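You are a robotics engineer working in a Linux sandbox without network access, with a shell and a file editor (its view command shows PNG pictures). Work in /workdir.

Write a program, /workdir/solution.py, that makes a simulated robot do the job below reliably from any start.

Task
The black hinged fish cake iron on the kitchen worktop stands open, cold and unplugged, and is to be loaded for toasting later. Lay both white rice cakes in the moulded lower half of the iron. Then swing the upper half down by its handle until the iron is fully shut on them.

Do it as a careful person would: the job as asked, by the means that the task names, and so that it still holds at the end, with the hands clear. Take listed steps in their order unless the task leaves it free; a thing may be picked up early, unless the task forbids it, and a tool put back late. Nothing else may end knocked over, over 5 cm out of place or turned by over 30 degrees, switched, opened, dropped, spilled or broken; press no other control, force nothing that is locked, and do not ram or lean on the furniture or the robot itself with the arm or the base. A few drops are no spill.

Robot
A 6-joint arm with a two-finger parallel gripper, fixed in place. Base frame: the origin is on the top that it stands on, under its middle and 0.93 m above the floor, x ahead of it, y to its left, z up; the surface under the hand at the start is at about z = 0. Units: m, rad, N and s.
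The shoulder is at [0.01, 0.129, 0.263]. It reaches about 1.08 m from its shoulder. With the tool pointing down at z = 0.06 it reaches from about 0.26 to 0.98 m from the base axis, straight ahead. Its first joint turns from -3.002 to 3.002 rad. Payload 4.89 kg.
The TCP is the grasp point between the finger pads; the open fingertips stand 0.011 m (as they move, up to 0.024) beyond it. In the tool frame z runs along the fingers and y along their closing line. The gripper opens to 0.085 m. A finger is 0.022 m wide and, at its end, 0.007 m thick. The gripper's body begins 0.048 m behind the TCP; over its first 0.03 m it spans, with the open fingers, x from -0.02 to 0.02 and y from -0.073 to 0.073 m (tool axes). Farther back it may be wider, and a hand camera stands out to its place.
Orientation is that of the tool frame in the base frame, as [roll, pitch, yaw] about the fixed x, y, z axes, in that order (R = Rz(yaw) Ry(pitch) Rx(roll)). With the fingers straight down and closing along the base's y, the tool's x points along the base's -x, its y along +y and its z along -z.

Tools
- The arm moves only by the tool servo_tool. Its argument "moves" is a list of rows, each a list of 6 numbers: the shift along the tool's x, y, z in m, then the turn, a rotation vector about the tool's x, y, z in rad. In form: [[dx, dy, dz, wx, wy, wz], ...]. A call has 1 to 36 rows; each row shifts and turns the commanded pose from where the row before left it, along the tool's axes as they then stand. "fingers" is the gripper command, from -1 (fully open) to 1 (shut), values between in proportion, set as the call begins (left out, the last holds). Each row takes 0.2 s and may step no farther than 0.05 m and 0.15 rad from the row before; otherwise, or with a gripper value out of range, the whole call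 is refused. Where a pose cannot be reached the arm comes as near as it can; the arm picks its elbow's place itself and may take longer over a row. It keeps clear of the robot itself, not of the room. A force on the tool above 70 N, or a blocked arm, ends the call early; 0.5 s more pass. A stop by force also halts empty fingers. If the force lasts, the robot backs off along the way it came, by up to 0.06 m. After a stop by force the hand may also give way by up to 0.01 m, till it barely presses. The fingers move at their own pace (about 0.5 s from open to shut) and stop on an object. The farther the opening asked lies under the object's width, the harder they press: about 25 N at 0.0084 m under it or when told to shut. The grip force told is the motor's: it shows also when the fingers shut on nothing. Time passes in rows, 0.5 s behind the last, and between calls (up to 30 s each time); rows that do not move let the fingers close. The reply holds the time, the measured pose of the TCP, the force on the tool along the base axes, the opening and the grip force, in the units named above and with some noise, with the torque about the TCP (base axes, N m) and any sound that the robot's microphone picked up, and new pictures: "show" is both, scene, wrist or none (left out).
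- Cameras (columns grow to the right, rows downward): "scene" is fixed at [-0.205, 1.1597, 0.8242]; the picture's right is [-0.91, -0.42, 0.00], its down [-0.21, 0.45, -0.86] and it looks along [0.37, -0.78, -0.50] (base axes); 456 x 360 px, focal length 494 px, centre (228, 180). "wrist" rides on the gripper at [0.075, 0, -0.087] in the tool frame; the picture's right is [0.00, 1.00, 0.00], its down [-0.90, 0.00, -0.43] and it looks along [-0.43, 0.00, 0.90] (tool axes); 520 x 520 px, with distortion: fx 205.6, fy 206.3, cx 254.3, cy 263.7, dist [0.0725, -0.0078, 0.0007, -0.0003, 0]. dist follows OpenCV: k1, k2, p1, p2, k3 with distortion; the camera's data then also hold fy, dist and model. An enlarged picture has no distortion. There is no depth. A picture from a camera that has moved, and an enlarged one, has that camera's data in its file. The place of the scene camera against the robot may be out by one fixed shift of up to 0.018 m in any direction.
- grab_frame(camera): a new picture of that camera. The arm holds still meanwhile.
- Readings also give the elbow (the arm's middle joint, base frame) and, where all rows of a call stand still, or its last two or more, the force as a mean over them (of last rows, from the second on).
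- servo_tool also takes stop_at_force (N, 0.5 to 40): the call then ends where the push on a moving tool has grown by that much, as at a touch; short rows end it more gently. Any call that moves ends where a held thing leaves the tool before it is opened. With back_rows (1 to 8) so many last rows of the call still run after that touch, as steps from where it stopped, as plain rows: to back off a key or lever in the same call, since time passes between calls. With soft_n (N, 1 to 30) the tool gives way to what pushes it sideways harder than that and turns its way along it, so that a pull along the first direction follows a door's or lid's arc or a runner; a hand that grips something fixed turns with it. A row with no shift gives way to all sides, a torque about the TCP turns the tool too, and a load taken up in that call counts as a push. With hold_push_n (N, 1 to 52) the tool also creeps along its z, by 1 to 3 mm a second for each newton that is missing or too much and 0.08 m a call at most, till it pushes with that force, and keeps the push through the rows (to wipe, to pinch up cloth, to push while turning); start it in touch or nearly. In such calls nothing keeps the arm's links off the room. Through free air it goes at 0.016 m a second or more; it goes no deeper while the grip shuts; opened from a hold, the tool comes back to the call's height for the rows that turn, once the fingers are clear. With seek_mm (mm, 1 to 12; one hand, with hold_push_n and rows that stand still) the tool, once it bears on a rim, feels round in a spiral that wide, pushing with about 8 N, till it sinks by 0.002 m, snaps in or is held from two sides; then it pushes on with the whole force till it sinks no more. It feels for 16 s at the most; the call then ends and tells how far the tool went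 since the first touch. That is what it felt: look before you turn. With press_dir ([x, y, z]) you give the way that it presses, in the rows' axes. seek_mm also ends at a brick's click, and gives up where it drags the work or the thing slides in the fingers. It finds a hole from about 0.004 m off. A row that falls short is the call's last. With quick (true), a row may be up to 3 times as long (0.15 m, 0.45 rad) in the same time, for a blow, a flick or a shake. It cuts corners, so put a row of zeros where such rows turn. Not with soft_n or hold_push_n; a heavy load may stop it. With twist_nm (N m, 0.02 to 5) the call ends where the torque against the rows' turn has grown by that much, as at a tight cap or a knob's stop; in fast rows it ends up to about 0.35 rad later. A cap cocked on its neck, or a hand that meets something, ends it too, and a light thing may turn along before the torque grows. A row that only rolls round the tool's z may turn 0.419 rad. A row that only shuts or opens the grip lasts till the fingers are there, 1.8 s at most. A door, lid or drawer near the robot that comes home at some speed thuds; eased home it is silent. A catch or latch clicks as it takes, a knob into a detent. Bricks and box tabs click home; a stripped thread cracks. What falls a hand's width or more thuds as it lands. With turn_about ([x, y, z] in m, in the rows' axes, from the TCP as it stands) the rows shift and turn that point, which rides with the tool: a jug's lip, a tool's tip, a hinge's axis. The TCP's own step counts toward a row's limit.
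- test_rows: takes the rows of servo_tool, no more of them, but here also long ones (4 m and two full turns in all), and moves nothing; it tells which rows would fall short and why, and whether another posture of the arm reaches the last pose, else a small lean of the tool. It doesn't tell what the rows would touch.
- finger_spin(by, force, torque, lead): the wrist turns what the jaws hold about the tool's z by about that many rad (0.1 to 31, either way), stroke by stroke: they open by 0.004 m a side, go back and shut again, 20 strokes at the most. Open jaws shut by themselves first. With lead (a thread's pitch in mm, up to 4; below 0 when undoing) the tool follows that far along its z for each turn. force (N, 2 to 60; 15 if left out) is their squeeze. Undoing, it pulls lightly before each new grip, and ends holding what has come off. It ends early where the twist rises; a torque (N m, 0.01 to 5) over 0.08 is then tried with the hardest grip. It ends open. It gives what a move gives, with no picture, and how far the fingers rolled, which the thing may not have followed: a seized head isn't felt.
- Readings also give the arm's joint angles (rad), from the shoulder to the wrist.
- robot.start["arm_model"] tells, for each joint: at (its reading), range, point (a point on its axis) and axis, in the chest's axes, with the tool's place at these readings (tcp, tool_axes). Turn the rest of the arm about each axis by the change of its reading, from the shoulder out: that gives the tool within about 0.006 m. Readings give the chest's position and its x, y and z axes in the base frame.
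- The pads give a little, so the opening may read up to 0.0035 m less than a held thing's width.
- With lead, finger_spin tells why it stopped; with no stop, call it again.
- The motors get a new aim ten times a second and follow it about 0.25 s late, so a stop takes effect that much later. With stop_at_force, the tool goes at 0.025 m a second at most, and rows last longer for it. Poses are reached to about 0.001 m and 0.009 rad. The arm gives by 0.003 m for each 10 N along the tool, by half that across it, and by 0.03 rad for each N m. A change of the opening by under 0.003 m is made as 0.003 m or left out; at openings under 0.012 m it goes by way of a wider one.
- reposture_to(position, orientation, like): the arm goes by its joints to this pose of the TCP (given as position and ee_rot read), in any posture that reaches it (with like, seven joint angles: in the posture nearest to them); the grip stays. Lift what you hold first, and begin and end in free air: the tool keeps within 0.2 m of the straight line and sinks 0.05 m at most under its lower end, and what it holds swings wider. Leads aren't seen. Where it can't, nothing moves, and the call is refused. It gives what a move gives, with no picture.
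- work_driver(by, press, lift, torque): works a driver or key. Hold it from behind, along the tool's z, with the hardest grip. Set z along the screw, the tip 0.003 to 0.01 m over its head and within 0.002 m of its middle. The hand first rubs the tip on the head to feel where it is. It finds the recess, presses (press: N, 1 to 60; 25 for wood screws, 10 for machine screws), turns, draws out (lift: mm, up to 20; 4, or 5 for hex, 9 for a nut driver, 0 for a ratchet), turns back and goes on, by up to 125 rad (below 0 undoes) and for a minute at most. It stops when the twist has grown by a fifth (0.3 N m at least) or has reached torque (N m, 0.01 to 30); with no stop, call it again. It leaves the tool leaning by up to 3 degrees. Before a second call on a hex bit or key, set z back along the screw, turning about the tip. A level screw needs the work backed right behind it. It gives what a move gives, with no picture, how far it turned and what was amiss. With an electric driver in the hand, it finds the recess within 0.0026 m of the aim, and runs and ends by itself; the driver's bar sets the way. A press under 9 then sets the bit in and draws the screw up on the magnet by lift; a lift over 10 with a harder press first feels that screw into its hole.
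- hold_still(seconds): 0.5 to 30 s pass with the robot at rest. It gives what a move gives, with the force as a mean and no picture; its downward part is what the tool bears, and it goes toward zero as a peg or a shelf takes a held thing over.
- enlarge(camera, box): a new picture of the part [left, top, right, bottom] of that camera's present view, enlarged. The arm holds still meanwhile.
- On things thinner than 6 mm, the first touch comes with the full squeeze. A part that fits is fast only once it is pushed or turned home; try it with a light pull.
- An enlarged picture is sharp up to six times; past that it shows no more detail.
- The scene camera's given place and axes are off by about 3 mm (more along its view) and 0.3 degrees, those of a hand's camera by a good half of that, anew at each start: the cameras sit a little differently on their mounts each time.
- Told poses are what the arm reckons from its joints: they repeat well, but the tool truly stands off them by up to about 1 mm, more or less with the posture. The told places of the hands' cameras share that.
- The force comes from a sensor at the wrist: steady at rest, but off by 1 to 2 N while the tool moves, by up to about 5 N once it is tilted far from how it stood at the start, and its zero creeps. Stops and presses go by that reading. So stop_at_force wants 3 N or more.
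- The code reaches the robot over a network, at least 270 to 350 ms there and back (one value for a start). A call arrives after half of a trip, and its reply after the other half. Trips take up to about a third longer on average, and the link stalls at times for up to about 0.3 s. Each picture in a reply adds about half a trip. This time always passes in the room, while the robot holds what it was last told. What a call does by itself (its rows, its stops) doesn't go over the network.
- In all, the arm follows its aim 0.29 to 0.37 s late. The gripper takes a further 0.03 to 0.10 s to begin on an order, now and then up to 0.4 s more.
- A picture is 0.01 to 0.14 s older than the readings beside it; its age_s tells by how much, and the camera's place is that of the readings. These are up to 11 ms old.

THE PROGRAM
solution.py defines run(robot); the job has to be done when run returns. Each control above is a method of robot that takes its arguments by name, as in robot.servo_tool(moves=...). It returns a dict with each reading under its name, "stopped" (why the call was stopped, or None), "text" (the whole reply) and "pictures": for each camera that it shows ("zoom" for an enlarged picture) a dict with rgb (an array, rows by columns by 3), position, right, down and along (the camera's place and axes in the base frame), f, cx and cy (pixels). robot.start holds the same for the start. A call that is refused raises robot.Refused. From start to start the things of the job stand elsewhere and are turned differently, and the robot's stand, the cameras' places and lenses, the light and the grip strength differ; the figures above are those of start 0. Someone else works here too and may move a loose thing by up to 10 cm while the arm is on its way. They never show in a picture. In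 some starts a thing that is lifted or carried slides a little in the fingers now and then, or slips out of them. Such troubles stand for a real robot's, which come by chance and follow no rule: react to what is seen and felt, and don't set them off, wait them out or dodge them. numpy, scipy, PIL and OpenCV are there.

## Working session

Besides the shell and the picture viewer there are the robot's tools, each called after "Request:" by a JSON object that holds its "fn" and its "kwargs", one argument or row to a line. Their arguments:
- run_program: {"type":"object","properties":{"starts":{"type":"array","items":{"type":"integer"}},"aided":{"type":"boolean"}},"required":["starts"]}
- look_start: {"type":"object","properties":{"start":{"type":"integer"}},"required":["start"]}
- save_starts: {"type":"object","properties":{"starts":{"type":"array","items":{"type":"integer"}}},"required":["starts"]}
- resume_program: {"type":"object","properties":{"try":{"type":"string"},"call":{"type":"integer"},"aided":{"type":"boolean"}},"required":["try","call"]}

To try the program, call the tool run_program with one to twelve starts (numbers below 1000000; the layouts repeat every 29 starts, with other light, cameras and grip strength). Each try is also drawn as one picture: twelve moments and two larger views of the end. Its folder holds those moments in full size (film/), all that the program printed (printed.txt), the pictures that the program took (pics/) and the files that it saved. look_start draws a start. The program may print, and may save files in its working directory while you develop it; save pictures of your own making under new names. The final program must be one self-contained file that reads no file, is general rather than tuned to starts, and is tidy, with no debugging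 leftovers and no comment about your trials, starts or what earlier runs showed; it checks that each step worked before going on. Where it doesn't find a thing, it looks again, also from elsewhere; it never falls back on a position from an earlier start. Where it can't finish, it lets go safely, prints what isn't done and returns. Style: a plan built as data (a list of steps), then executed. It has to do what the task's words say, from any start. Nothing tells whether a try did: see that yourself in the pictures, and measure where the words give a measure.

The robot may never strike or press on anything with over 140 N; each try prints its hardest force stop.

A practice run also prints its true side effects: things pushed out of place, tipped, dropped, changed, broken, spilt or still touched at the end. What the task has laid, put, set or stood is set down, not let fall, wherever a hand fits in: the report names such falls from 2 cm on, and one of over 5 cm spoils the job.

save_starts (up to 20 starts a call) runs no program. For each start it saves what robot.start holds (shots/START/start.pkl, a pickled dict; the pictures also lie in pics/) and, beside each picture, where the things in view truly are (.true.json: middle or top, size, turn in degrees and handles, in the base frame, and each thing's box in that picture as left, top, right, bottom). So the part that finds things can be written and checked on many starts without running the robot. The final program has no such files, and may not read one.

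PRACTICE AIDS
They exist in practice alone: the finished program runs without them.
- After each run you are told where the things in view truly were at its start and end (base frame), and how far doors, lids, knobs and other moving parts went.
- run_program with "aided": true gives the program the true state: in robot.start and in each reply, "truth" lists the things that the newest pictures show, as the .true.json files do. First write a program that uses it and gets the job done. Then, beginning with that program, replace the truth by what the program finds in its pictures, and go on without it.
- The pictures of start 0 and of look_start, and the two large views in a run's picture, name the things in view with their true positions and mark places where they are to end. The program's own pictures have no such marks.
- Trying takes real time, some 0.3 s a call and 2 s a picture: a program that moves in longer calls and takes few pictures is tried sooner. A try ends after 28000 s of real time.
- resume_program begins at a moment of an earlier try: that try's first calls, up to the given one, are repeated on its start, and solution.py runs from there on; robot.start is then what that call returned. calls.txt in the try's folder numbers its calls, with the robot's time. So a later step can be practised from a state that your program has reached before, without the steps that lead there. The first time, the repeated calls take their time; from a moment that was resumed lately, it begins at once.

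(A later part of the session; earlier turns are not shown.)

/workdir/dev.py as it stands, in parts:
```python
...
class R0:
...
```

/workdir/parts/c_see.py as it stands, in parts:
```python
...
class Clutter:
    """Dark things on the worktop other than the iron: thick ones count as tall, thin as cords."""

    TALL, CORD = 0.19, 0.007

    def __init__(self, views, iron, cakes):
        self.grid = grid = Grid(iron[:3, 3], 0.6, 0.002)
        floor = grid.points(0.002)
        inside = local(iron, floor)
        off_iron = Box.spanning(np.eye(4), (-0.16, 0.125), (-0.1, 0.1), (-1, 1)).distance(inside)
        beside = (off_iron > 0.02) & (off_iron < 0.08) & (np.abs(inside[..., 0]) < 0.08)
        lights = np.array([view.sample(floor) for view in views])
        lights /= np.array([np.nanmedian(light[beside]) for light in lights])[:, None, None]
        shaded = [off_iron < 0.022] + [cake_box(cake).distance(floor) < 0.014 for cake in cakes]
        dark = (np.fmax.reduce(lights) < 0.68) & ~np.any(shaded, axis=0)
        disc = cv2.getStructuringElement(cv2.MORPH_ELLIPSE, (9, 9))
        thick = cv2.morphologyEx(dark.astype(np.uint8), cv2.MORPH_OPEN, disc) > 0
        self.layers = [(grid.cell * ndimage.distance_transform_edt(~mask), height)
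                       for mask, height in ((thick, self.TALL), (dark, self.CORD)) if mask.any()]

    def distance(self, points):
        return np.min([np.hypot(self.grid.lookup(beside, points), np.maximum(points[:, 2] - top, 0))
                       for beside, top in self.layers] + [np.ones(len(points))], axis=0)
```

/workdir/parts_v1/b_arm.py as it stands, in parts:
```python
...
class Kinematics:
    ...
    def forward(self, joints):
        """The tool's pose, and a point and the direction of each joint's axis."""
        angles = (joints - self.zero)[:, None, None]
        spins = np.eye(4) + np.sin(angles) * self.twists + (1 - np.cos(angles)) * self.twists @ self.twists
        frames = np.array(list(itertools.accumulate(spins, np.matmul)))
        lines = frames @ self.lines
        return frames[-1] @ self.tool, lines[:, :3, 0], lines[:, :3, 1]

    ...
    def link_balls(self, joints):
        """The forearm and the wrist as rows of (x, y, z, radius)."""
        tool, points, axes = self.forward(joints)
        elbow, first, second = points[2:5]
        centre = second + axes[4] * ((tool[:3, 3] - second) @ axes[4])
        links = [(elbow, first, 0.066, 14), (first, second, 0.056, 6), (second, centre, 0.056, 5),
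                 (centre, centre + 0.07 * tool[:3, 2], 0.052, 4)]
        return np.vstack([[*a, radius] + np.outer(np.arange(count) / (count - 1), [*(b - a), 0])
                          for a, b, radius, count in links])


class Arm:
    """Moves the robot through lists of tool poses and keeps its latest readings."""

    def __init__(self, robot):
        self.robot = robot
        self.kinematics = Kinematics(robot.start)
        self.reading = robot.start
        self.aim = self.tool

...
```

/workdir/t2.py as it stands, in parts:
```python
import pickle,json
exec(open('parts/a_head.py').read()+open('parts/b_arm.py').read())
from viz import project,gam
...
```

```bash
cd /workdir && cat parts/d_plan.py
```

```text
# ---------------------------------------------------------------- planning

SQUEEZE = 0.093           # share of a cake's size by which the fingers close on it
GRIP_ROOM = 0.014         # opening beyond a cake's size on the way in ...
RELEASE_ROOM = 0.010      # ... and on the way out
PUSH_OPENING = 0.004
PUSH_GAP = 0.007          # the fingers come down this far behind a cake that they push
TIP_GAP = 0.002           # fingertips over what a cake lies on
HOVER = 0.03              # the hand stops this far over its grip for a last look
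LIFT = 0.014              # a cake is carried this far over what it lay on ...
OVER_RIM = 0.044          # ... but comes into the mould this far over its floor
BAR_IN_HAND = 0.009 * Z
LEAST_MARGIN = 0.3
MOST_LEAN = np.radians(60)
EASY, HARDEST = 1.2, 7.0  # costs of a transfer
PAD = np.array([(x, 0, z) for x in np.linspace(-0.01, 0.01, 9) for z in np.linspace(-0.03, -0.001, 12)])
LEANS = np.radians(np.arange(-56, 57, 8))
TILTS = np.radians([0, 10, -10, 30, -30])
# Ways to take a cake, as (roll, shift from its middle, raise), each a share of the most allowed.
SQUARE = [(0, 0, 0)]
MAKESHIFTS = [*itertools.product((0, 1, -1), (0, 1, -1), (0,)), (0, 0, 1)]

Grip = namedtuple("Grip", "tool size load cost")       # load: the cake in the tool's frame
Bed = namedtuple("Bed", "cake approach cost")          # where a cake may be laid, and from how high
Placing = namedtuple("Placing", "tool bed cost")
Transfer = namedtuple("Transfer", "cake grip placing cost")
Push = namedtuple("Push", "cake tool stroke cost")


class Room:
    """What is known of the surroundings, and how well an arm posture clears them."""

    BACK = -0.20          # nothing behind the raised lid is known, so it counts as a wall

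    def __init__(self, kinematics):
        self.kinematics = kinematics
        self.iron = None
        self.lid_angle = None
        self.solids = []
        self.cakes = []
        self.clutter = None
        self.footing = []       # points at which things have been seen to stand on the worktop
        self.failed = []        # tool poses of grips that came to nothing

    def set_iron(self, iron, lid_angle):
        self.iron, self.lid_angle = iron, lid_angle
        self.solids = iron_solids(iron, lid_angle)

    def set_cakes(self, cakes):
        self.cakes = cakes
        for box in [self.solids[0], *map(cake_box, cakes)]:
            self.footing.extend(carry(box.frame, CUBE * box.half)[:, :2])

    def inland(self, points):
        """How far points surely lie inside the worktop, which spans all that has stood on it."""
        planes = ConvexHull(self.footing).equations
        return -(np.asarray(points)[..., :2] @ planes[:, :2].T + planes[:, 2]).max(-1)

    def distance(self, points, without=None):
        """From points to the nearest thing that stands up from the worktop or the mould."""
        base, *solids = self.solids
        solids += [cake_box(cake) for cake in self.cakes if cake is not without]
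        inside = local(self.iron, points)
        over_mould = np.abs(inside[:, :2]).max(1) < MOULD_HALF
        distances = [solid.distance(points) for solid in solids]
        distances += [np.where(over_mould, 1.0, base.distance(points)), inside[:, 0] - self.BACK]
        if self.clutter is not None:
            distances.append(self.clutter.distance(points))
        return np.min(distances, axis=0)

    def margin(self, joints, opening, without=None, load=None):
        """The tightest clearance as a share of the one wished for; load is a held cake."""
        tool = self.kinematics.forward(joints)[0]
        hand, links = hand_balls(opening), self.kinematics.link_balls(joints)
        if load is not None:
            spots = carry(load, CUBE * (CAKE_HALF - CAKE_ROUNDING))
            hand = np.vstack([hand, np.c_[spots, np.full(len(spots), CAKE_ROUNDING)]])
        centres = np.vstack([carry(tool, hand[:, :3]), links[:, :3]])
        radii = np.r_[hand[:, 3], links[:, 3]]
        wished = np.r_[np.where(hand[:, 3] < 0.008, 0.008, 0.014), np.full(len(links), 0.016)]
        clear = self.distance(centres, without) - radii
        clear = np.where(radii < 0.008, clear, np.minimum(clear, centres[:, 2] - radii))
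        return (clear / wished).min()

    def margin_at(self, tool, seed, opening, **ignoring):
        joints = self.kinematics.inverse(tool, seed)
        return -np.inf if joints is None else self.margin(joints, opening, **ignoring)


def joint_path(kinematics, corners):
    """Tool poses, one row apart, and their joint angles along straight lines of the joints."""
    dense = np.vstack([np.linspace(a, b, int(np.abs(b - a).max() / 0.01) + 2)[1:]
                       for a, b in zip(corners, corners[1:])])
    path = [(kinematics.forward(corners[0])[0], corners[0])]
    for joints in dense[:-1]:
        tool = kinematics.forward(joints)[0]
        distance, angle = gap(path[-1][0], tool)
        if distance > 0.022 or angle > 0.1:
            path.append((tool, joints))
    return path + [(kinematics.forward(dense[-1])[0], dense[-1])]


def sunk(room, path, opening, **ignoring):
    """The poses of a path, rising no sooner than its clearance asks: a cake that slips falls less."""
    level, needed = path[0][0][2, 3], []
    for tool, joints in path:
        wished = min(room.margin(joints, opening, **ignoring), 1.0)
        while level < tool[2, 3] and room.margin_at(
                shifted(tool, (level - tool[2, 3]) * Z), joints, opening, **ignoring) < wished:
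            level = min(level + 0.008, tool[2, 3])
        needed.append(level)
    needed[-1] = max(level, path[-1][0][2, 3])
    ramp = 0.015 * np.maximum(np.arange(len(path)) - 1, 0)
    return [shifted(tool, min(np.max(needed[i:] - ramp[:len(path) - i]) - tool[2, 3], 0) * Z)
            for i, (tool, _) in enumerate(path)]


def plan_route(arm, room, target, opening, **ignoring):
    """A clear way to a tool pose, direct or by way of higher places; None if there is none."""
    kinematics, here = arm.kinematics, arm.joints
    goal = kinematics.inverse(target, here)
    if goal is None or room.margin(goal, opening, **ignoring) < LEAST_MARGIN:
        return None
    laden = "load" in ignoring
    climb = max(target[2, 3] - arm.aim[2, 3], 0) * Z if laden else 0 * Z
    for up, out in ((0, 0), (0.015, 0), (0.03, 0), (0, 0.03), (0.06, 0.03), (0.10, 0.06), (0.16, 0.1)):
        shift = up * Z + out * room.iron[:3, 0]
        detour = [kinematics.inverse(shifted(tool, by), joints)
                  for tool, by, joints in ((arm.aim, shift + climb, here), (target, shift, goal)) if by.any()]
        if any(joints is None for joints in detour):
            continue
        path = joint_path(kinematics, [here, *detour, goal])
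        margins = np.array([room.margin(joints, opening, **ignoring) for _, joints in path])
        if (margins < np.minimum(np.maximum.accumulate(margins), min(margins[-1], 1.0)) - 0.15).any():
            continue
        poses = sunk(room, path, opening, **ignoring) if laden else [tool for tool, _ in path]
        poses = poses[1:-1] + [target]
        if arm.can_follow(poses):
            return poses
    return None


def lean_of(tool):
    return np.arccos(np.clip(-tool[2, 2], -1, 1))


def tips_below(axes, size):
    """How far the lowest corner of the fingertips lies below the point between them."""
    return 0.011 * abs(axes[2, 0]) + (size / 2 + 0.002) * abs(axes[2, 1])


def crowding(room, seed, tool, heights, limit, opening, **ignoring):
    """The cost of the tightest clearance at these heights over a pose; zero where it is ample."""
    cost = 0.0
    for height in heights:
        if cost < limit:
            margin = room.margin_at(shifted(tool, height * Z), seed, opening, **ignoring)
            cost = max(cost, 2.2 * max(1.1 - margin, 0) ** 1.5 if margin >= LEAST_MARGIN else np.inf)
    return cost


def repeats(room, tool):
    """The cost of trying again what has failed."""
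    return 0.4 * sum(np.abs(failed - tool).max() < 0.1 and gap(failed, tool)[0] < 0.006 for failed in room.failed)


def pinch(cake, across, size, lean, roll, aside, higher):
    """A grip on two opposite edges of a cake, the tool leaning about its closing line.

    Unless it is shifted aside, the part of the pads that meets the cake
    is kept near the cake's middle, lest the cake pivot between them.
    """
    middle, half_height = cake[:3, 3], np.abs(cake[2, :3]) @ CAKE_HALF
    down = unit(across * across[2] - Z)
    sideways = np.cross(across, down)
    rolled = turn(sideways, roll * 0.005 / size)
    axes = rolled @ turn(across, lean) @ np.c_[sideways, across, down]
    beyond_middle = min((half_height - TIP_GAP - 0.004 * higher - tips_below(axes, size)) / -axes[2, 2], 0.008)
    pad = (beyond_middle * Z + PAD) @ axes.T
    off_centre = pad[pad[:, 2] < max(half_height, pad[:, 2].min() + 0.004)].mean(0) @ sideways
    shift = aside * 0.45 * np.abs(sideways @ cake[:3, :3]) @ CAKE_HALF - 0.7 * off_centre
    tool = pose(middle + shift * sideways + (beyond_middle - tip_reach(size * (1 - SQUEEZE))) * axes[:, 2], axes)
    return Grip(tool, size, np.linalg.inv(tool) @ pose(middle, rolled @ cake[:3, :3]),
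                0.75 * lean_of(tool) ** 2 + 0.7 * abs(roll) + 0.7 * abs(aside) + 0.6 * higher)


def grips(room, cake, axis, ways):
    """Grips across a cake's length (axis 0) or its width (axis 1)."""
    if abs(cake[2, axis]) > 0.6:
        return
    for sign, lean, way in itertools.product((1, -1), LEANS, ways):
        grip = pinch(cake, sign * cake[:3, axis], 2 * CAKE_HALF[axis], lean, *way)
        if lean_of(grip.tool) < MOST_LEAN:
            yield grip._replace(cost=grip.cost + repeats(room, grip.tool))


def placings(grip, bed):
    """Tool poses that set a held cake down on a bed, if need be with one edge first."""
    floor = underside(bed.cake)
    for flip, tilt in itertools.product(([1, 1, 1], [1, -1, -1], [-1, 1, -1], [-1, -1, 1]), TILTS):
        level = bed.cake[:3, :3] * flip @ grip.load[:3, :3].T
        axes = turn(level[:, 1], tilt) @ level @ grip.load[:3, :3]
        middle = np.r_[bed.cake[:2, 3], floor + np.abs(axes[2]) @ CAKE_HALF]
        tool = pose(middle, axes) @ np.linalg.inv(grip.load)
        if lean_of(tool) < MOST_LEAN:
            tips = carry(tool, tip_reach(grip.size * (1 - SQUEEZE)) * Z)[2] - tips_below(tool, grip.size)
            short = max(floor + TIP_GAP / 2 - tips, 0)
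            yield Placing(shifted(tool, short * Z), bed,
                          bed.cost + 0.75 * lean_of(tool) ** 2 + 2.5 * abs(tilt) + 80 * short)


def by_cost(choices):
    return sorted(choices, key=lambda choice: choice.cost)


def cheapest(choices):
    return min(filter(None, choices), key=lambda choice: choice.cost, default=None)


def best_transfer(room, seed, cake, choices, beds, limit):
    """The cheapest way to move a cake onto one of the beds; None if none costs under the limit."""
    best, least = None, min((bed.cost for bed in beds), default=np.inf)
    for grip in by_cost(choices):
        if grip.cost + least >= limit:
            break
        taking = grip.cost + crowding(room, seed, grip.tool, (0, HOVER, 2 * HOVER), limit - grip.cost,
                                      grip.size + GRIP_ROOM, without=cake)
        for placing in by_cost(p for bed in beds if taking + bed.cost < limit for p in placings(grip, bed)):
            cost = taking + placing.cost
            if cost >= limit:
                break
            cost += crowding(room, seed, placing.tool, (0, placing.bed.approach), limit - cost,
                             grip.size + RELEASE_ROOM, without=cake, load=grip.load)
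            if cost < limit:
                best, limit = Transfer(cake, grip, placing, cost), cost
    return best


def into_mould(room, seed, cake, axis, limit):
    """The best transfer of a cake onto a fish; the rear one is to be filled first."""
    beds = [Bed(room.iron @ pose((side * (FISH_X + out), 0, MOULD_FLOOR + CAKE_HALF[2]), turn(Z, np.pi / 2)),
                OVER_RIM, 30 * abs(out)) for side in (-1, 1) for out in (0, 0.006, -0.007)]
    choices = list(grips(room, cake, axis, SQUARE))
    return (best_transfer(room, seed, cake, choices, beds[:3], min(limit, EASY))
            or best_transfer(room, seed, cake, choices, beds, limit))


def staging_beds(room, seed, cake):
    """Free places on the worktop from which a cake would be easy to take into the mould."""
    spots = Grid(cake[:3, 3], 0.2, 0.008).points(CAKE_HALF[2]).reshape(-1, 3)
    free = np.minimum(room.distance(spots, without=cake), room.solids[0].distance(spots))
    inland = room.inland(spots)
    worth = np.where((free > 0.045) & (inland > 0.012), np.minimum(free, 0.085) + np.minimum(inland, 0.08) / 2
                     - np.abs(local(room.iron, spots)[:, 0]) / 4, -np.inf)
    later = copy.copy(room)
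    later.cakes = [other for other in room.cakes if other is not cake]
    for rank in range(3):
        if worth.max() == -np.inf:
            return
        spot = spots[worth.argmax()]
        worth[np.linalg.norm(spots - spot, axis=1) < 0.025] = -np.inf
        for yaw in np.radians(np.arange(0, 180, 22.5)):
            staged = pose(spot, room.iron[:3, :3] @ turn(Z, yaw))
            onward = into_mould(later, seed, staged, 0, 0.8 * EASY)
            if onward:
                yield Bed(staged, LIFT, onward.cost + 0.15 * rank)


def via_worktop(room, seed, cake):
    choices = [grip for axis in (0, 1) for grip in grips(room, cake, axis, MAKESHIFTS)]
    return best_transfer(room, seed, cake, choices, list(staging_beds(room, seed, cake)), HARDEST)


def strokes(room, seed, cake):
    """Shifts that would slide a cake to where the fingers get at it, each with the cost of that grip."""
    later = copy.copy(room)
    later.cakes = [other for other in room.cakes if other is not cake]
    edge = cake[:3, np.abs(cake[2, :3]).argmin()]
    outline = carry(cake, CUBE * (CAKE_HALF - CAKE_ROUNDING))
    for angle, length in itertools.product(np.radians(np.arange(0, 360, 30)), (0.035, 0.07)):
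        stroke = length * turn(Z, angle) @ unit(edge * (1, 1, 0))
        clear = [later.distance(outline + share * stroke).min() for share in (0, 0.5, 1)]
        if min(clear) > min(clear[0], 0.008) - 0.002 and room.inland(cake[:3, 3] + stroke) > 0.012:
            cost = 2 * EASY
            for grip in by_cost(g for axis in (0, 1) for g in grips(room, shifted(cake, stroke), axis, SQUARE)):
                if grip.cost < cost:
                    cost = min(cost, grip.cost + crowding(later, seed, grip.tool, (0,), cost, grip.size + GRIP_ROOM))
            if cost < 2 * EASY:
                yield stroke, cost + 0.5 * abs(np.sin(2 * angle))


def pushing_tool(cake, ahead, axes):
    """The tool with its shut fingers just behind a cake that is to be pushed this way."""
    height = max(underside(cake), 0) + 2 * TIP_GAP + tips_below(axes, 0.014)
    tool = pose([*cake[:2, 3], height] - 0.03 * ahead - tip_reach(PUSH_OPENING) * axes[:, 2], axes)
    balls = hand_balls(PUSH_OPENING)
    while (cake_box(cake).distance(carry(tool, balls[:, :3])) - balls[:, 3]).min() < PUSH_GAP:
        tool = shifted(tool, -0.002 * ahead)
    return tool


def best_push(room, seed, cake, limit):
    """The cheapest way to slide a cake out of a tight place; or None."""
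    best = None
    for (stroke, onward), forward, sideways, spin in itertools.product(
            sorted(strokes(room, seed, cake), key=lambda pair: pair[1]), (0, 0.2, -0.3, 0.4, 0.6, 0.8),
            (0, 0.3, -0.3, 0.6, -0.6), np.radians(np.arange(0, 360, 45))):
        ahead = unit(stroke)
        axes = np.c_[ahead, np.cross(Z, ahead), Z] @ turn(Y, forward) @ turn(X, np.pi + sideways) @ turn(Z, spin)
        cost = 1.5 * EASY + onward + 0.75 * lean_of(axes) ** 2 + 0.3 * abs(np.sin(2 * spin))
        if cost < limit:
            tool, stroke = pushing_tool(cake, ahead, axes), stroke + PUSH_GAP * ahead
            cost += repeats(room, tool) + crowding(room, seed, tool, (0, HOVER, 2 * HOVER), limit - cost, PUSH_OPENING)
            cost += crowding(room, seed, shifted(tool, stroke), (0, HOVER), limit - cost, PUSH_OPENING, without=cake)
            if cost < limit:
                best, limit = Push(cake, tool, stroke, cost), cost
    return best


def next_move(room, seed, cakes):
    """Straight into the mould where that is easy, else first to a better place on the worktop."""
    move = (cheapest(into_mould(room, seed, cake, 0, EASY) for cake in cakes)
            or cheapest(via_worktop(room, seed, cake) for cake in cakes))
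    if move and move.cost < 2 * EASY:
        return move
    return cheapest([move, *(best_push(room, seed, cake, move.cost if move else HARDEST) for cake in cakes),
                     *(into_mould(room, seed, cake, axis, HARDEST) for cake in cakes for axis in (0, 1))])


def handle_grip(iron, lid_angle):
    """The tool astride the handle's bar. It keeps a slant, so the bar turns between the pads."""
    slant = np.radians(35) + 0.15 * lid_angle
    along = -(np.cos(slant) * X + np.sin(slant) * Z)
    axes = np.c_[Y, np.cross(along, Y), along] @ turn(Y, np.radians(15))
    bar = carry(lid_frame(np.eye(4), lid_angle), HANDLE)
    return iron @ pose(bar, axes) @ pose(-BAR_IN_HAND)


def lid_angle_at(iron, tool):
    """The lid's angle when its handle is held by the tool at this pose."""
    x, _, z = local(iron, carry(tool, BAR_IN_HAND)) - HINGE
    return np.arctan2(z, x) - np.arctan2(HANDLE[2], HANDLE[0])


def viewpoints(iron, spot, height):
    """Tool poses from which the hand's camera looks down on a spot, the best first."""
    for higher, (lean, yaw) in itertools.product(
            (0, 0.05, -0.04), ((0, 0), (15, 0), (0, 30), (0, -30), (25, 0), (15, 45), (15, -45))):
        heading = iron[:3, :3] @ turn(Z, np.radians(yaw))
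        axes = heading @ turn(Y, np.radians(lean)) @ turn(X, np.pi)
        yield pose(np.r_[spot[:2], height + higher], axes)
```

```bash
cd /workdir && cat parts/e_job.py parts/z_dev.py; cat dev.py t8.py lg.py
```

```text
# ---------------------------------------------------------------- the job

LOOK_HEIGHT = 0.21
LOOKOUTS = [(0.05, -0.18, 0), (0.05, 0.16, 0), (0.0, -0.30, 0), (0.12, -0.08, 0)]    # in the iron's frame
HANDLE_OPENING = 0.040
STAND_OFF = pose((0, 0, -0.06))
HOLDING = 0.6             # least grip force (N) that means something is between the pads
FIRM_ENOUGH = 1.2         # grip force (N) that carries a cake without a dent


def lifted(cake, grip):
    return shifted(grip.tool, max(CARRY_HEIGHT - underside(cake), 0.02) * Z)


class Job:
    def __init__(self, robot):
        self.arm = Arm(robot)
        self.room = Room(self.arm.kinematics)
        self.way_out = None       # where the hand backs off to from among things
        self.taken = None         # the cake that the hand has closed on, and the grip

    # Moving

    def travel(self, targets, opening=None, **ignoring):
        """Go to the first of these tool poses to which there is a clear way; False if stopped short."""
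        fingers = {"fingers": finger_command(opening)} if opening else {}
        for target in targets:
            route = plan_route(self.arm, self.room, target, opening or self.arm.opening, **ignoring)
            if route:
                return self.arm.follow(route, **fingers)
        raise Trouble("there is no clear way for the arm")

    def look_down(self, spot, height=LOOK_HEIGHT):
        self.travel(viewpoints(self.room.iron, spot, height), FULL_OPENING)
        return self.arm.view()

    def let_go(self):
        """Put back a cake that is still held, loosen the fingers and back off."""
        if self.taken and self.holding():
            cake, grip = self.taken
            self.back_off()
            with contextlib.suppress(Trouble):
                self.carry_to(lifted(cake, grip))
            self.way_out = self.arm.aim
            self.lower(pose([*self.arm.aim[:2, 3], grip.tool[2, 3]], self.arm.aim[:3, :3]))
        if self.holding():
            self.arm.set_fingers(min(self.arm.opening + 2 * RELEASE_ROOM, FULL_OPENING))
        self.taken = None
        self.back_off()

    def back_off(self):
        way_out, self.way_out = self.way_out, None
        if way_out is not None:
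            any(self.arm.straight(way_out, step=0.012) for _ in range(3))

    def holding(self):
        return self.arm.squeeze > HOLDING

    # Looking

    def spot_iron(self):
        """Find the iron from afar, swinging the hand's camera round until it shows."""
        arm, room = self.arm, self.room
        if room.iron is not None:
            self.travel(viewpoints(room.iron, carry(room.iron, 0.1 * X), 0.36), FULL_OPENING)
        home = arm.aim
        for swing in (0, 1.0, -1.0):
            if swing:
                require(arm.straight(home @ pose(axes=turn(Z, swing))), "the move was cut short")
            views = {camera: arm.view(camera) for camera in ("wrist", "scene")}
            for slab in dark_slabs(list(views.values()), 3):
                middle = slab[:3, 3]
                close_ups = [arm.close_up(camera, view, middle + 0.1 * Z, 0.24)
                             for camera, view in views.items()]
                for view in close_ups:
                    iron = iron_by_marks(view, middle, 0.07)
                    if iron is not None:
                        log("spotted", iron_error(iron), lid_angle_in(close_ups, iron))
                        room.set_iron(iron, np.radians(100))
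                        return
        raise Trouble("the iron is not to be seen")

    def survey(self):
        """Place the iron exactly, then look from other places until both cakes have shown."""
        room = self.room
        room.cakes = []
        views = [self.look_down(carry(room.iron, 0.05 * X))]
        iron = iron_by_marks(views[0], room.iron[:3, 3], 0.12)
        if iron is None:
            self.spot_iron()
            raise Trouble("the iron was not where it had been seen")
        log("iron", iron_error(iron))
        room.set_iron(iron, room.lid_angle)
        loose = [cake[:3, 3] for cake in find_cakes(views, room) if not is_laid(iron, cake)]
        spots = [np.mean(loose, 0)] if loose else []
        for spot in spots + list(carry(iron, LOOKOUTS)):
            with contextlib.suppress(Trouble):
                views.append(self.look_down(spot))
                room.cakes = max(find_cakes(views[-2:], room), room.cakes, key=len)
            if len(room.cakes) == 2:
                break
        room.clutter = Clutter(views, iron)
        log("cakes", [cake_words(iron, cake) for cake in room.cakes])

    def sees_iron_and_cakes(self):
        require(self.room.iron is not None, "the iron has not been found")
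        self.survey()
        return self.room.lid_angle > np.radians(80) and len(self.room.cakes) == 2

    def has_laid(self, count):
        self.survey()
        return sum(is_laid(self.room.iron, cake) for cake in self.room.cakes) >= count

    # The cakes

    def lay_cake(self):
        room = self.room
        loose = [cake for cake in room.cakes if not is_laid(room.iron, cake)]
        require(loose, "no loose rice cake is to be seen")
        transfer = next_transfer(room, self.arm.joints, loose)
        require(transfer, "there is no room to move a rice cake")
        log("transfer", transfer.score, transfer.side, transfer.grip.size, np.degrees(lean_of(transfer.grip.tool)))
        self.pick_up(transfer.cake, transfer.grip)
        self.set_down(transfer.side)

    def pick_up(self, cake, grip):
        arm = self.arm
        require(self.travel([shifted(grip.tool, 0.07 * Z)], grip.opening), "the move was cut short")
        self.way_out = arm.aim
        require(arm.straight(shifted(grip.tool, 0.03 * Z)), "the move was cut short")
        seen = fit_cake([arm.view()], cake, self.room.solids, True)
        distance, angle = gap(seen.frame, cake)
        log("hover", cake_words(self.room.iron, seen.frame), seen[1:], distance, angle)
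        require(seen.support > 0.6 and distance < 0.009 and angle < 0.15,
                "the rice cake is no longer where it was seen")
        grip = grip._replace(tool=seen.frame @ np.linalg.inv(cake) @ grip.tool)
        above = shifted(grip.tool, 0.024 * Z)
        require(arm.follow(line(arm.aim, above, 0.01) + line(above, grip.tool, 0.0024), stop_at_force=4),
                "the fingers met something beside the rice cake")
        # Tightening in steps dents a cake, so the fingers always close on it in one go.
        arm.set_fingers(grip.size * (1 - SQUEEZE))
        if arm.squeeze < FIRM_ENOUGH:
            arm.set_fingers(grip.opening)
            arm.set_fingers(grip.size * (1 - 1.3 * SQUEEZE))
        require(self.holding(), "the fingers found no rice cake")
        self.taken, self.way_out = (cake, grip), lifted(cake, grip)
        self.back_off()

    def carry_to(self, tool):
        """Carry the held cake; a move that ended as it slid in the fingers is taken up again."""
        cake, grip = self.taken
        for _ in range(4):
            require(self.holding(), "the rice cake slipped out")
            if self.travel([tool], without=cake, load=grip.load) and self.holding():
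                return
        raise Trouble("the rice cake could not be carried")

    def set_down(self, side):
        arm = self.arm
        cake, grip = self.taken
        placing, _ = best_placing(self.room, arm.joints, cake, grip, side)
        require(placing, "there is no room for the rice cake in the mould")
        self.carry_to(shifted(placing.tool, (CARRY_HEIGHT - MOULD_FLOOR) * Z))
        slide = slide_in(arm.view(), arm.tool, grip.load) * (1, 1, 0)
        tool = placing.tool
        if np.linalg.norm(slide) > 0.004:
            tool = shifted(tool, -slide)
            self.carry_to(shifted(tool, (CARRY_HEIGHT - MOULD_FLOOR) * Z))
        self.way_out = shifted(arm.aim, 0.01 * Z)
        self.lower(tool)
        self.taken = None
        arm.set_fingers(grip.size + RELEASE_ROOM)
        self.back_off()

    def lower(self, tool):
        """Bring a held cake down gently till it rests."""
        arm, near = self.arm, shifted(tool, 0.012 * Z)
        for _ in range(4):
            quick = line(arm.aim, near, 0.005) if arm.aim[2, 3] > near[2, 3] else [arm.aim]
            arm.follow(quick + line(quick[-1], shifted(tool, -0.001 * Z), 0.0015), stop_at_force=3)
            if arm.tool[2, 3] < tool[2, 3] + 0.006 or not self.holding():
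                return

    # The lid

    def shut_lid(self):
        arm, room = self.arm, self.room
        require(self.travel([handle_grip(room.iron, room.lid_angle) @ STAND_OFF], HANDLE_OPENING),
                "the move was cut short")
        self.way_out = arm.aim
        log("lid before", lid_angle_in([arm.view()], room.iron))
        swing = [handle_grip(room.iron, angle) for angle in np.linspace(room.lid_angle, np.radians(6), 36)]
        closing = [handle_grip(room.iron, angle) for angle in np.radians(np.linspace(6, -4, 18))]
        require(arm.can_follow(swing + closing), "the arm cannot follow the lid's arc")
        require(arm.straight(swing[0], step=0.005, stop_at_force=6), "the fingers met something by the handle")
        arm.set_fingers(0)
        require(abs(arm.opening - 2 * HANDLE_RADIUS) < 0.004, "the fingers missed the handle")
        try:
            require(arm.follow(swing[1:]), "the lid's swing was cut short")
            arm.follow(closing, stop_at_force=8)
        finally:
            self.way_out = arm.tool @ STAND_OFF
            room.set_iron(room.iron, lid_angle_at(room.iron, arm.tool))
        log("lid felt", np.degrees(room.lid_angle))
        arm.set_fingers(0.030)
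        self.back_off()

    def lid_is_shut(self):
        room = self.room
        views = [self.arm.view()]
        views.append(self.look_down(carry(room.iron, (0.10, -0.15, 0))))
        log("lid after", lid_angle_in(views[:1], room.iron), lid_angle_in(views[1:], room.iron), lid_angle_in(views, room.iron))
        return room.lid_angle < np.radians(1.5)


Step = namedtuple("Step", "words act check tries")

PLAN = [
    Step("find the open iron and both rice cakes", Job.spot_iron, Job.sees_iron_and_cakes, 3),
    Step("lay the first rice cake in the mould", Job.lay_cake, lambda job: job.has_laid(1), 8),
    Step("lay the second rice cake in the mould", Job.lay_cake, lambda job: job.has_laid(2), 8),
    Step("swing the lid shut by its handle and take the hand clear", Job.shut_lid, Job.lid_is_shut, 3),
]


def attempt(job, work):
    """The result of a piece of work; None, with the hand freed, if it ran into trouble."""
    try:
        return work(job)
    except (Trouble, job.arm.robot.Refused) as trouble:
        print(f"  trouble: {trouble}")
        log("TROUBLE", trouble)
        with contextlib.suppress(Trouble, job.arm.robot.Refused):
            job.let_go()
        return None


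def run(robot):
    job = Job(robot)
    for number, step in enumerate(PLAN):
        for _ in range(step.tries):
            attempt(job, step.act)
            if attempt(job, step.check):
                print(f"done: {step.words}")
                break
        else:
            print("NOT done: " + "; ".join(left.words for left in PLAN[number:]))
            return


def log(*items):
    text = " ".join(str(i) for i in items)
    text = " | ".join(l for l in text.split("\n") if not l.startswith(("chest", "elbow", "joints allow", "ee_rot")))
    with open("log.txt", "a") as f:
        f.write(text.replace("np.float64", "") + "\n")


IRON0 = pose((0.2475, 0.29, 0), turn(Z, np.radians(135)))


def iron_error(T):
    d = np.linalg.inv(IRON0) @ T
    return np.r_[d[:2, 3] * 1000, np.degrees(np.arctan2(d[1, 0], d[0, 0]))].round(1)


def cake_words(iron, c):
    return f"base {c[:3, 3].round(4)} yaw {np.degrees(np.arctan2(c[1, 0], c[0, 0])):.0f} tilt {np.degrees(np.arccos(min(1, abs(c[2, 2])))):.0f} iron {local(iron, c[:3, 3])[:2].round(4)}"


_view_init, _count = View.__init__, [0]


def _dumping_init(self, picture, body):
    import pickle
    _view_init(self, picture, body)
    meta = {k: v for k, v in picture.items() if k != "rgb"}
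    png = cv2.imencode(".png", np.ascontiguousarray(picture["rgb"]))[1]
    with open("views.pkl", "ab") as f:
        pickle.dump((meta, png, body), f)
    log("VIEW", _count[0])
    _count[0] += 1


View.__init__ = _dumping_init


def _view(self, camera="wrist"):
    reply = self.robot.grab_frame(camera=camera)
    truth = reply.get("truth") or []
    things = truth.get("things", truth) if isinstance(truth, dict) else truth
    try:
        words = [(t["centre"], t.get("yaw"), t.get("tilt")) for t in things if t["name"] == "rice cake"]
    except Exception:
        words = str(truth)[:600]
    view = View(reply["pictures"][camera], self.body())
    log("  truth", words)
    return view


Arm.view = _view
import pickle,json,time,glob,os,sys,warnings
exec(''.join(open('/workdir/parts/'+f).read() for f in('a_head.py','b_arm.py','c_see.py','d_plan.py')))
np.set_printoptions(precision=4,suppress=True,linewidth=200)
VERB=[False]
def log(*a):
    if VERB[0]: print(*a)
IRON=pose((0.2475, 0.29, 0), turn(Z, np.radians(135)))
class R0:
    def __init__(s,i): s.start=pickle.load(open(f'/workdir/shots/{i}/start.pkl','rb'))
def start_views(i):
    a=Arm(R0(i));return [View(a.reading['pictures'][c],a.body()) for c in('wrist','scene')]
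def err(T,ref=IRON):
    d=np.linalg.inv(ref)@T;return np.r_[d[:2,3]*1000,np.degrees(np.arctan2(d[1,0],d[0,0]))].round(1)
def true_cakes(i):
    T={str(t['centre']):t for c in('scene','wrist') for t in json.load(open(f'/workdir/shots/{i}/pics/000_{c}.true.json'))['things'] if t['name']=='rice cake'}
    return [pose(t['centre'],turn(Z,np.radians(t['yaw']))) for t in T.values()]
def show(view,pts=(),sc=1,box=None):
    im=(255*(view.rgb[:,:,::-1]/255)**0.6).astype(np.uint8);im[np.isnan(view.light)]//=2;im[np.isnan(view.light),0]=140
    im=cv2.resize(im,None,fx=sc,fy=sc,interpolation=cv2.INTER_CUBIC)
    for P,col in pts:
        for u in view.pixels(P):
            if np.isfinite(u).all(): cv2.circle(im,tuple(int(round((v+.5)*sc-.5)) for v in u),1,col,-1)
    if box: im=im[box[1]*sc:box[3]*sc,box[0]*sc:box[2]*sc]
    return im
IRON0=IRON
def loadpic(path):
    d={k:(np.array(v) if isinstance(v,list) else v) for k,v in json.load(open(path+'.json')).items()};d['rgb']=cv2.imread(path+'.png')[:,:,::-1];return d
def wrist_body(pic,w=0.085):
    R=np.array([pic['right'],pic['down'],pic['along']]).T@np.array([[0,1,0],[-.9,0,-.435],[-.435,0,.9]])
    T=pose(pic['position']-R@np.array([.075,0,-.087]),R);h=hand_balls(w).copy();h[:,:3]=carry(T,h[:,:3]);return h
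def run_views(d):
    out=[]
    with open(d+'/views.pkl','rb') as f:
        while True:
            try: m,png,body=pickle.load(f)
            except EOFError: break
            m['rgb']=cv2.imdecode(png,1);out.append((m,body))
    return out
def V(d,i): return View(*run_views(d)[i])
def montage(ims,cols,path):
    h=max(i.shape[0] for i in ims);w=max(i.shape[1] for i in ims)
    ims=[np.pad(i,((0,h-i.shape[0]),(0,w-i.shape[1]),(0,0))) for i in ims]
    while len(ims)%cols: ims.append(ims[0]*0)
    cv2.imwrite(path,np.vstack([np.hstack(ims[k:k+cols]) for k in range(0,len(ims),cols)]))
def raw(m,box=None,sc=1):
    im=(255*(m['rgb'][:,:,::-1]/255)**0.7).astype(np.uint8)
    if box: im=im[box[1]:box[3],box[0]:box[2]]
    return cv2.resize(im,None,fx=sc,fy=sc,interpolation=cv2.INTER_CUBIC)
def iron_error(T): return err(T)
def dataset(pattern):
    """(run, index, meta, body, truth cakes, kind, iron as measured)"""
    import re,ast
    out=[]
    for d in sorted(glob.glob(pattern)):
        if not os.path.exists(d+'/views.pkl'): continue
        vs=run_views(d);L=open(d+'/log.txt').read().split('\n');iron=None
        for i,l in enumerate(L):
            if l.startswith('VIEW'):
                k=int(l.split()[1]);j=i+1;truth=None
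                if L[j].startswith('  truth'): truth=ast.literal_eval(L[j][8:]);j+=1
                kind=L[j].split(' (')[0].split(' [')[0].split(' base')[0]
                for m in L[j:j+8]:
                    if m.startswith('VIEW'): break
                    if m.startswith('iron ['):
                        e=np.array(m[6:-1].split(),float);iron=IRON@pose((e[0]/1e3,e[1]/1e3,0),turn(Z,np.radians(e[2])));kind='A'
                out.append(dict(run=d,k=k,meta=vs[k][0],body=vs[k][1],truth=truth,kind=kind,iron=iron))
    return out
from dev import *
class C:
    def distance(s,p):
        r=np.hypot(p[:,0]-0.504,p[:,1]-0.306)-0.068
        k=np.hypot(np.maximum(r,0),np.maximum(p[:,2]-0.2,0))+np.minimum(np.maximum(r,p[:,2]-0.2),0)
        l=local(IRON,p);cord=np.hypot(np.hypot(np.maximum(l[:,0]-0.025,0),l[:,1]+0.298).clip(0.022)-0.022,np.maximum(p[:,2]-0.007,0))
        return np.minimum(k,cord)
seed=np.array([0.82,0.12,1.96,2.08,1.57,1.6])
def xyy(c):
    l=np.linalg.inv(IRON)@c;return f"({l[0,3]:.3f},{l[1,3]:.3f},{(np.degrees(np.arctan2(l[1,0],l[0,0]))+90)%180-90:.0f})"
def desc(room,t):
    g=t.grip;c=t.cake;P=t.placing.tool
    m=min(room.margin_at(shifted(g.tool,u*Z),seed,g.size+GRIP_ROOM,without=c) for u in(0,.03,.06))
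    m2=min(room.margin_at(shifted(P,u*Z),seed,g.size+RELEASE_ROOM,without=c,load=g.load) for u in (0,t.placing.bed.approach))
    d=turn_vector((g.tool@g.load)[:3,:3]@c[:3,:3].T)
    ex=(f" roll{np.degrees(np.hypot(*d[:2])):.0f}" if np.hypot(*d[:2])>0.01 else "")+(f" off{g.load[0,3]*1000:.0f}" if abs(g.load[0,3])>0.008 else "")
    tl=np.degrees(np.arccos(min(1,abs((P@g.load)[2,2]))))
    return f"{xyy(c)} {'LW'[int(g.size<0.05)]}{np.degrees(lean_of(g.tool)):.0f}{ex} m{m:.1f}/{m2:.1f} >{xyy(t.placing.bed.cake) if t.placing.bed.approach<0.03 else 'RF'[int(local(IRON,t.placing.bed.cake[:3,3])[0]>0)]}{f' tilt{tl:.0f}' if tl>1 else ''} c{t.cost:.1f}"
def play(K,cakes,seen=()):
    room=Room(K);room.set_iron(IRON,np.radians(100));room.clutter=C();room.set_cakes(list(seen));room.set_cakes(cakes)
    out=[];t0=time.time();ok=False
    for k in range(6):
        loose=[c for c in room.cakes if not is_laid(IRON,c)]
        if not loose: ok=True;break
        t=next_move(room,seed,loose)
        if t is None: out.append('NONE '+' '.join(map(xyy,loose)));break
        if isinstance(t,Push):
            m=room.margin_at(t.tool,seed,PUSH_OPENING);n=shifted(t.cake,unit(t.stroke)*(np.linalg.norm(t.stroke)-PUSH_GAP))
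            out.append(f"{xyy(t.cake)} PUSH lean{np.degrees(lean_of(t.tool)):.0f} m{m:.1f} >{xyy(n)} c{t.cost:.1f}");room.set_cakes([c for c in room.cakes if c is not t.cake]+[n]);continue
        out.append(desc(room,t));room.set_cakes([c for c in room.cakes if c is not t.cake]+[t.placing.bed.cake])
    return ok,f'{time.time()-t0:.0f}s '+' | '.join(out)
if __name__=='__main__':
  for i in map(int,sys.argv[1:]) if sys.argv[1:] else range(29):
    print(i,play(Arm(R0(i)).kinematics,true_cakes(i))[1],flush=True)
import sys,re
for d in sys.argv[1:]:
    if d.startswith('-'): continue
    print('==',d)
    for l in open(d+'/log.txt'):
        l=l.rstrip()
        if l.startswith(('follow','fingers')):
            if '-v' not in sys.argv and not re.search('leant|stopp|left the|slip|thud|click|short|hardest',l) and l.startswith('follow'): continue
            l=re.sub(r'\| (clock|moment|joint angles|position)[^|]*','',l)
        elif l.startswith(('cake fit','VIEW','marks')) and '-v' not in sys.argv: continue
        print(l[:260])
```

```bash
cd /workdir && ls runs | tail -20; cat parts/exp5.py; python - <<'E'
from dev import *
a=Arm(R0(0));K=a.kinematics
tool,p,ax=K.forward(a.joints)
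print(p);print(ax);print(tool)
for i in range(5): print(i,np.linalg.norm(p[i+1]-p[i]),(p[i+1]-p[i])@ax[i],(p[i+1]-p[i])@ax[i+1])
E
```

```text
009_start2
009_start21
009_start7
010_start12
011_start12
012_start20
012_start23
012_start24
012_start27
012_start30
012_start40
012_start41
012_start6
013_start20
013_start23
014_start20
014_start23
015_start24
015_start30
016_start11


def run(robot):
    job = Job(robot); arm = job.arm
    job.room.set_iron(IRON0, 1.745)
    job.look_down(carry(IRON0, (0.05, -0.17, 0)))
    import pickle
    out = []
    for lean in (0, 0.6):
        T = IRON0 @ pose((0.02, -0.17, 0.075), turn(Y, lean) @ turn(X, np.pi))
        job.travel([T], 0.054)
        v = arm.view("scene")
        out.append((arm.joints, arm.opening))
        arm.close_up("scene", v, carry(IRON0, (-0.02, -0.17, 0.2)), 0.22)
    pickle.dump(out, open("joints.pkl", "wb"))
[[ 0.06    0.      0.263 ]
 [ 0.0096  0.1285  0.263 ]
 [-0.1021 -0.0561  0.652 ]
 [ 0.2587  0.0855  0.7113]
 [ 0.2123  0.2037  0.7113]
 [ 0.3056  0.2401  0.6114]]
[[ 0.      0.      1.    ]
 [-0.3654  0.9309 -0.    ]
 [-0.3654  0.9309 -0.    ]
 [ 0.3654 -0.9309  0.    ]
 [-0.9308 -0.3654 -0.002 ]
 [ 0.0027 -0.0014 -1.    ]]
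[[-1.     -0.      0.0027  0.306 ]
 [-0.0001  1.     -0.0014  0.2399]
 [-0.0027 -0.0014 -1.      0.4694]
 [ 0.      0.      0.      1.    ]]
0 0.1380304676511675 0.0 0.13803046138784264
1 0.4447735716069469 -0.13100013025144766 -0.1310001302514477
2 0.3920551109219213 1.5000706549947874e-06 -1.5000706549790662e-06
3 0.12698110095600837 -0.12698110095070944 -1.1600512986255144e-06
4 0.14145161716997096 -0.10000218219427351 0.10004895873659747
```

```bash
cd /workdir && python - <<'E'
import re
p='parts/b_arm.py';s=open(p).read()
old=s[s.index("        links = [(elbow, first, 0.066"):s.index("class Arm:")]
new='''        links = [(elbow, first, (0, 0.3), 0.062), (elbow, first, (0.3, 1), 0.046),
                 (first, second, (-0.16, 1), 0.045), (second, centre, (-0.1, 1.1), 0.045),
                 (centre, tool[:3, 3], (-0.08, 0.3), 0.046)]
        return np.vstack([[*a, radius] + np.outer(np.linspace(*span, 9), [*(b - a), 0])
                          for a, b, span, radius in links])


'''
s=s.replace(old,new);open(p,'w').write(s)
p='parts/c_see.py';s=open(p).read()
s=s.replace("TALL, CORD = 0.19, 0.007","TALL, CORD = 0.185, 0.007");open(p,'w').write(s)
p='t8.py';s=open(p).read()
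s=s.replace("-0.068","-0.064").replace("p[:,2]-0.2,","p[:,2]-0.185,").replace("p[:,2]-0.2)","p[:,2]-0.185)");open(p,'w').write(s)
E
ls runs/016_start11 runs/016_start11/pics; python t8.py 11
```

```text
runs/016_start11:
calls.txt
film
film.png
log.txt
pics
printed.txt
solution.py
views.pkl

runs/016_start11/pics:
000_scene.json
000_scene.png
000_wrist.json
000_wrist.png
003_wrist.json
003_wrist.png
11 13s (0.085,-0.150,25) L32 m2.2/1.1 >R c0.5 | (-0.047,-0.150,83) PUSH lean47 m0.5 >(0.022,-0.159,83) c3.4 | (0.022,-0.159,83) W24 m1.4/2.1 >(0.028,-0.176,-90) c0.5 | (0.028,-0.176,-90) L16 m1.1/1.2 >F c0.1
```

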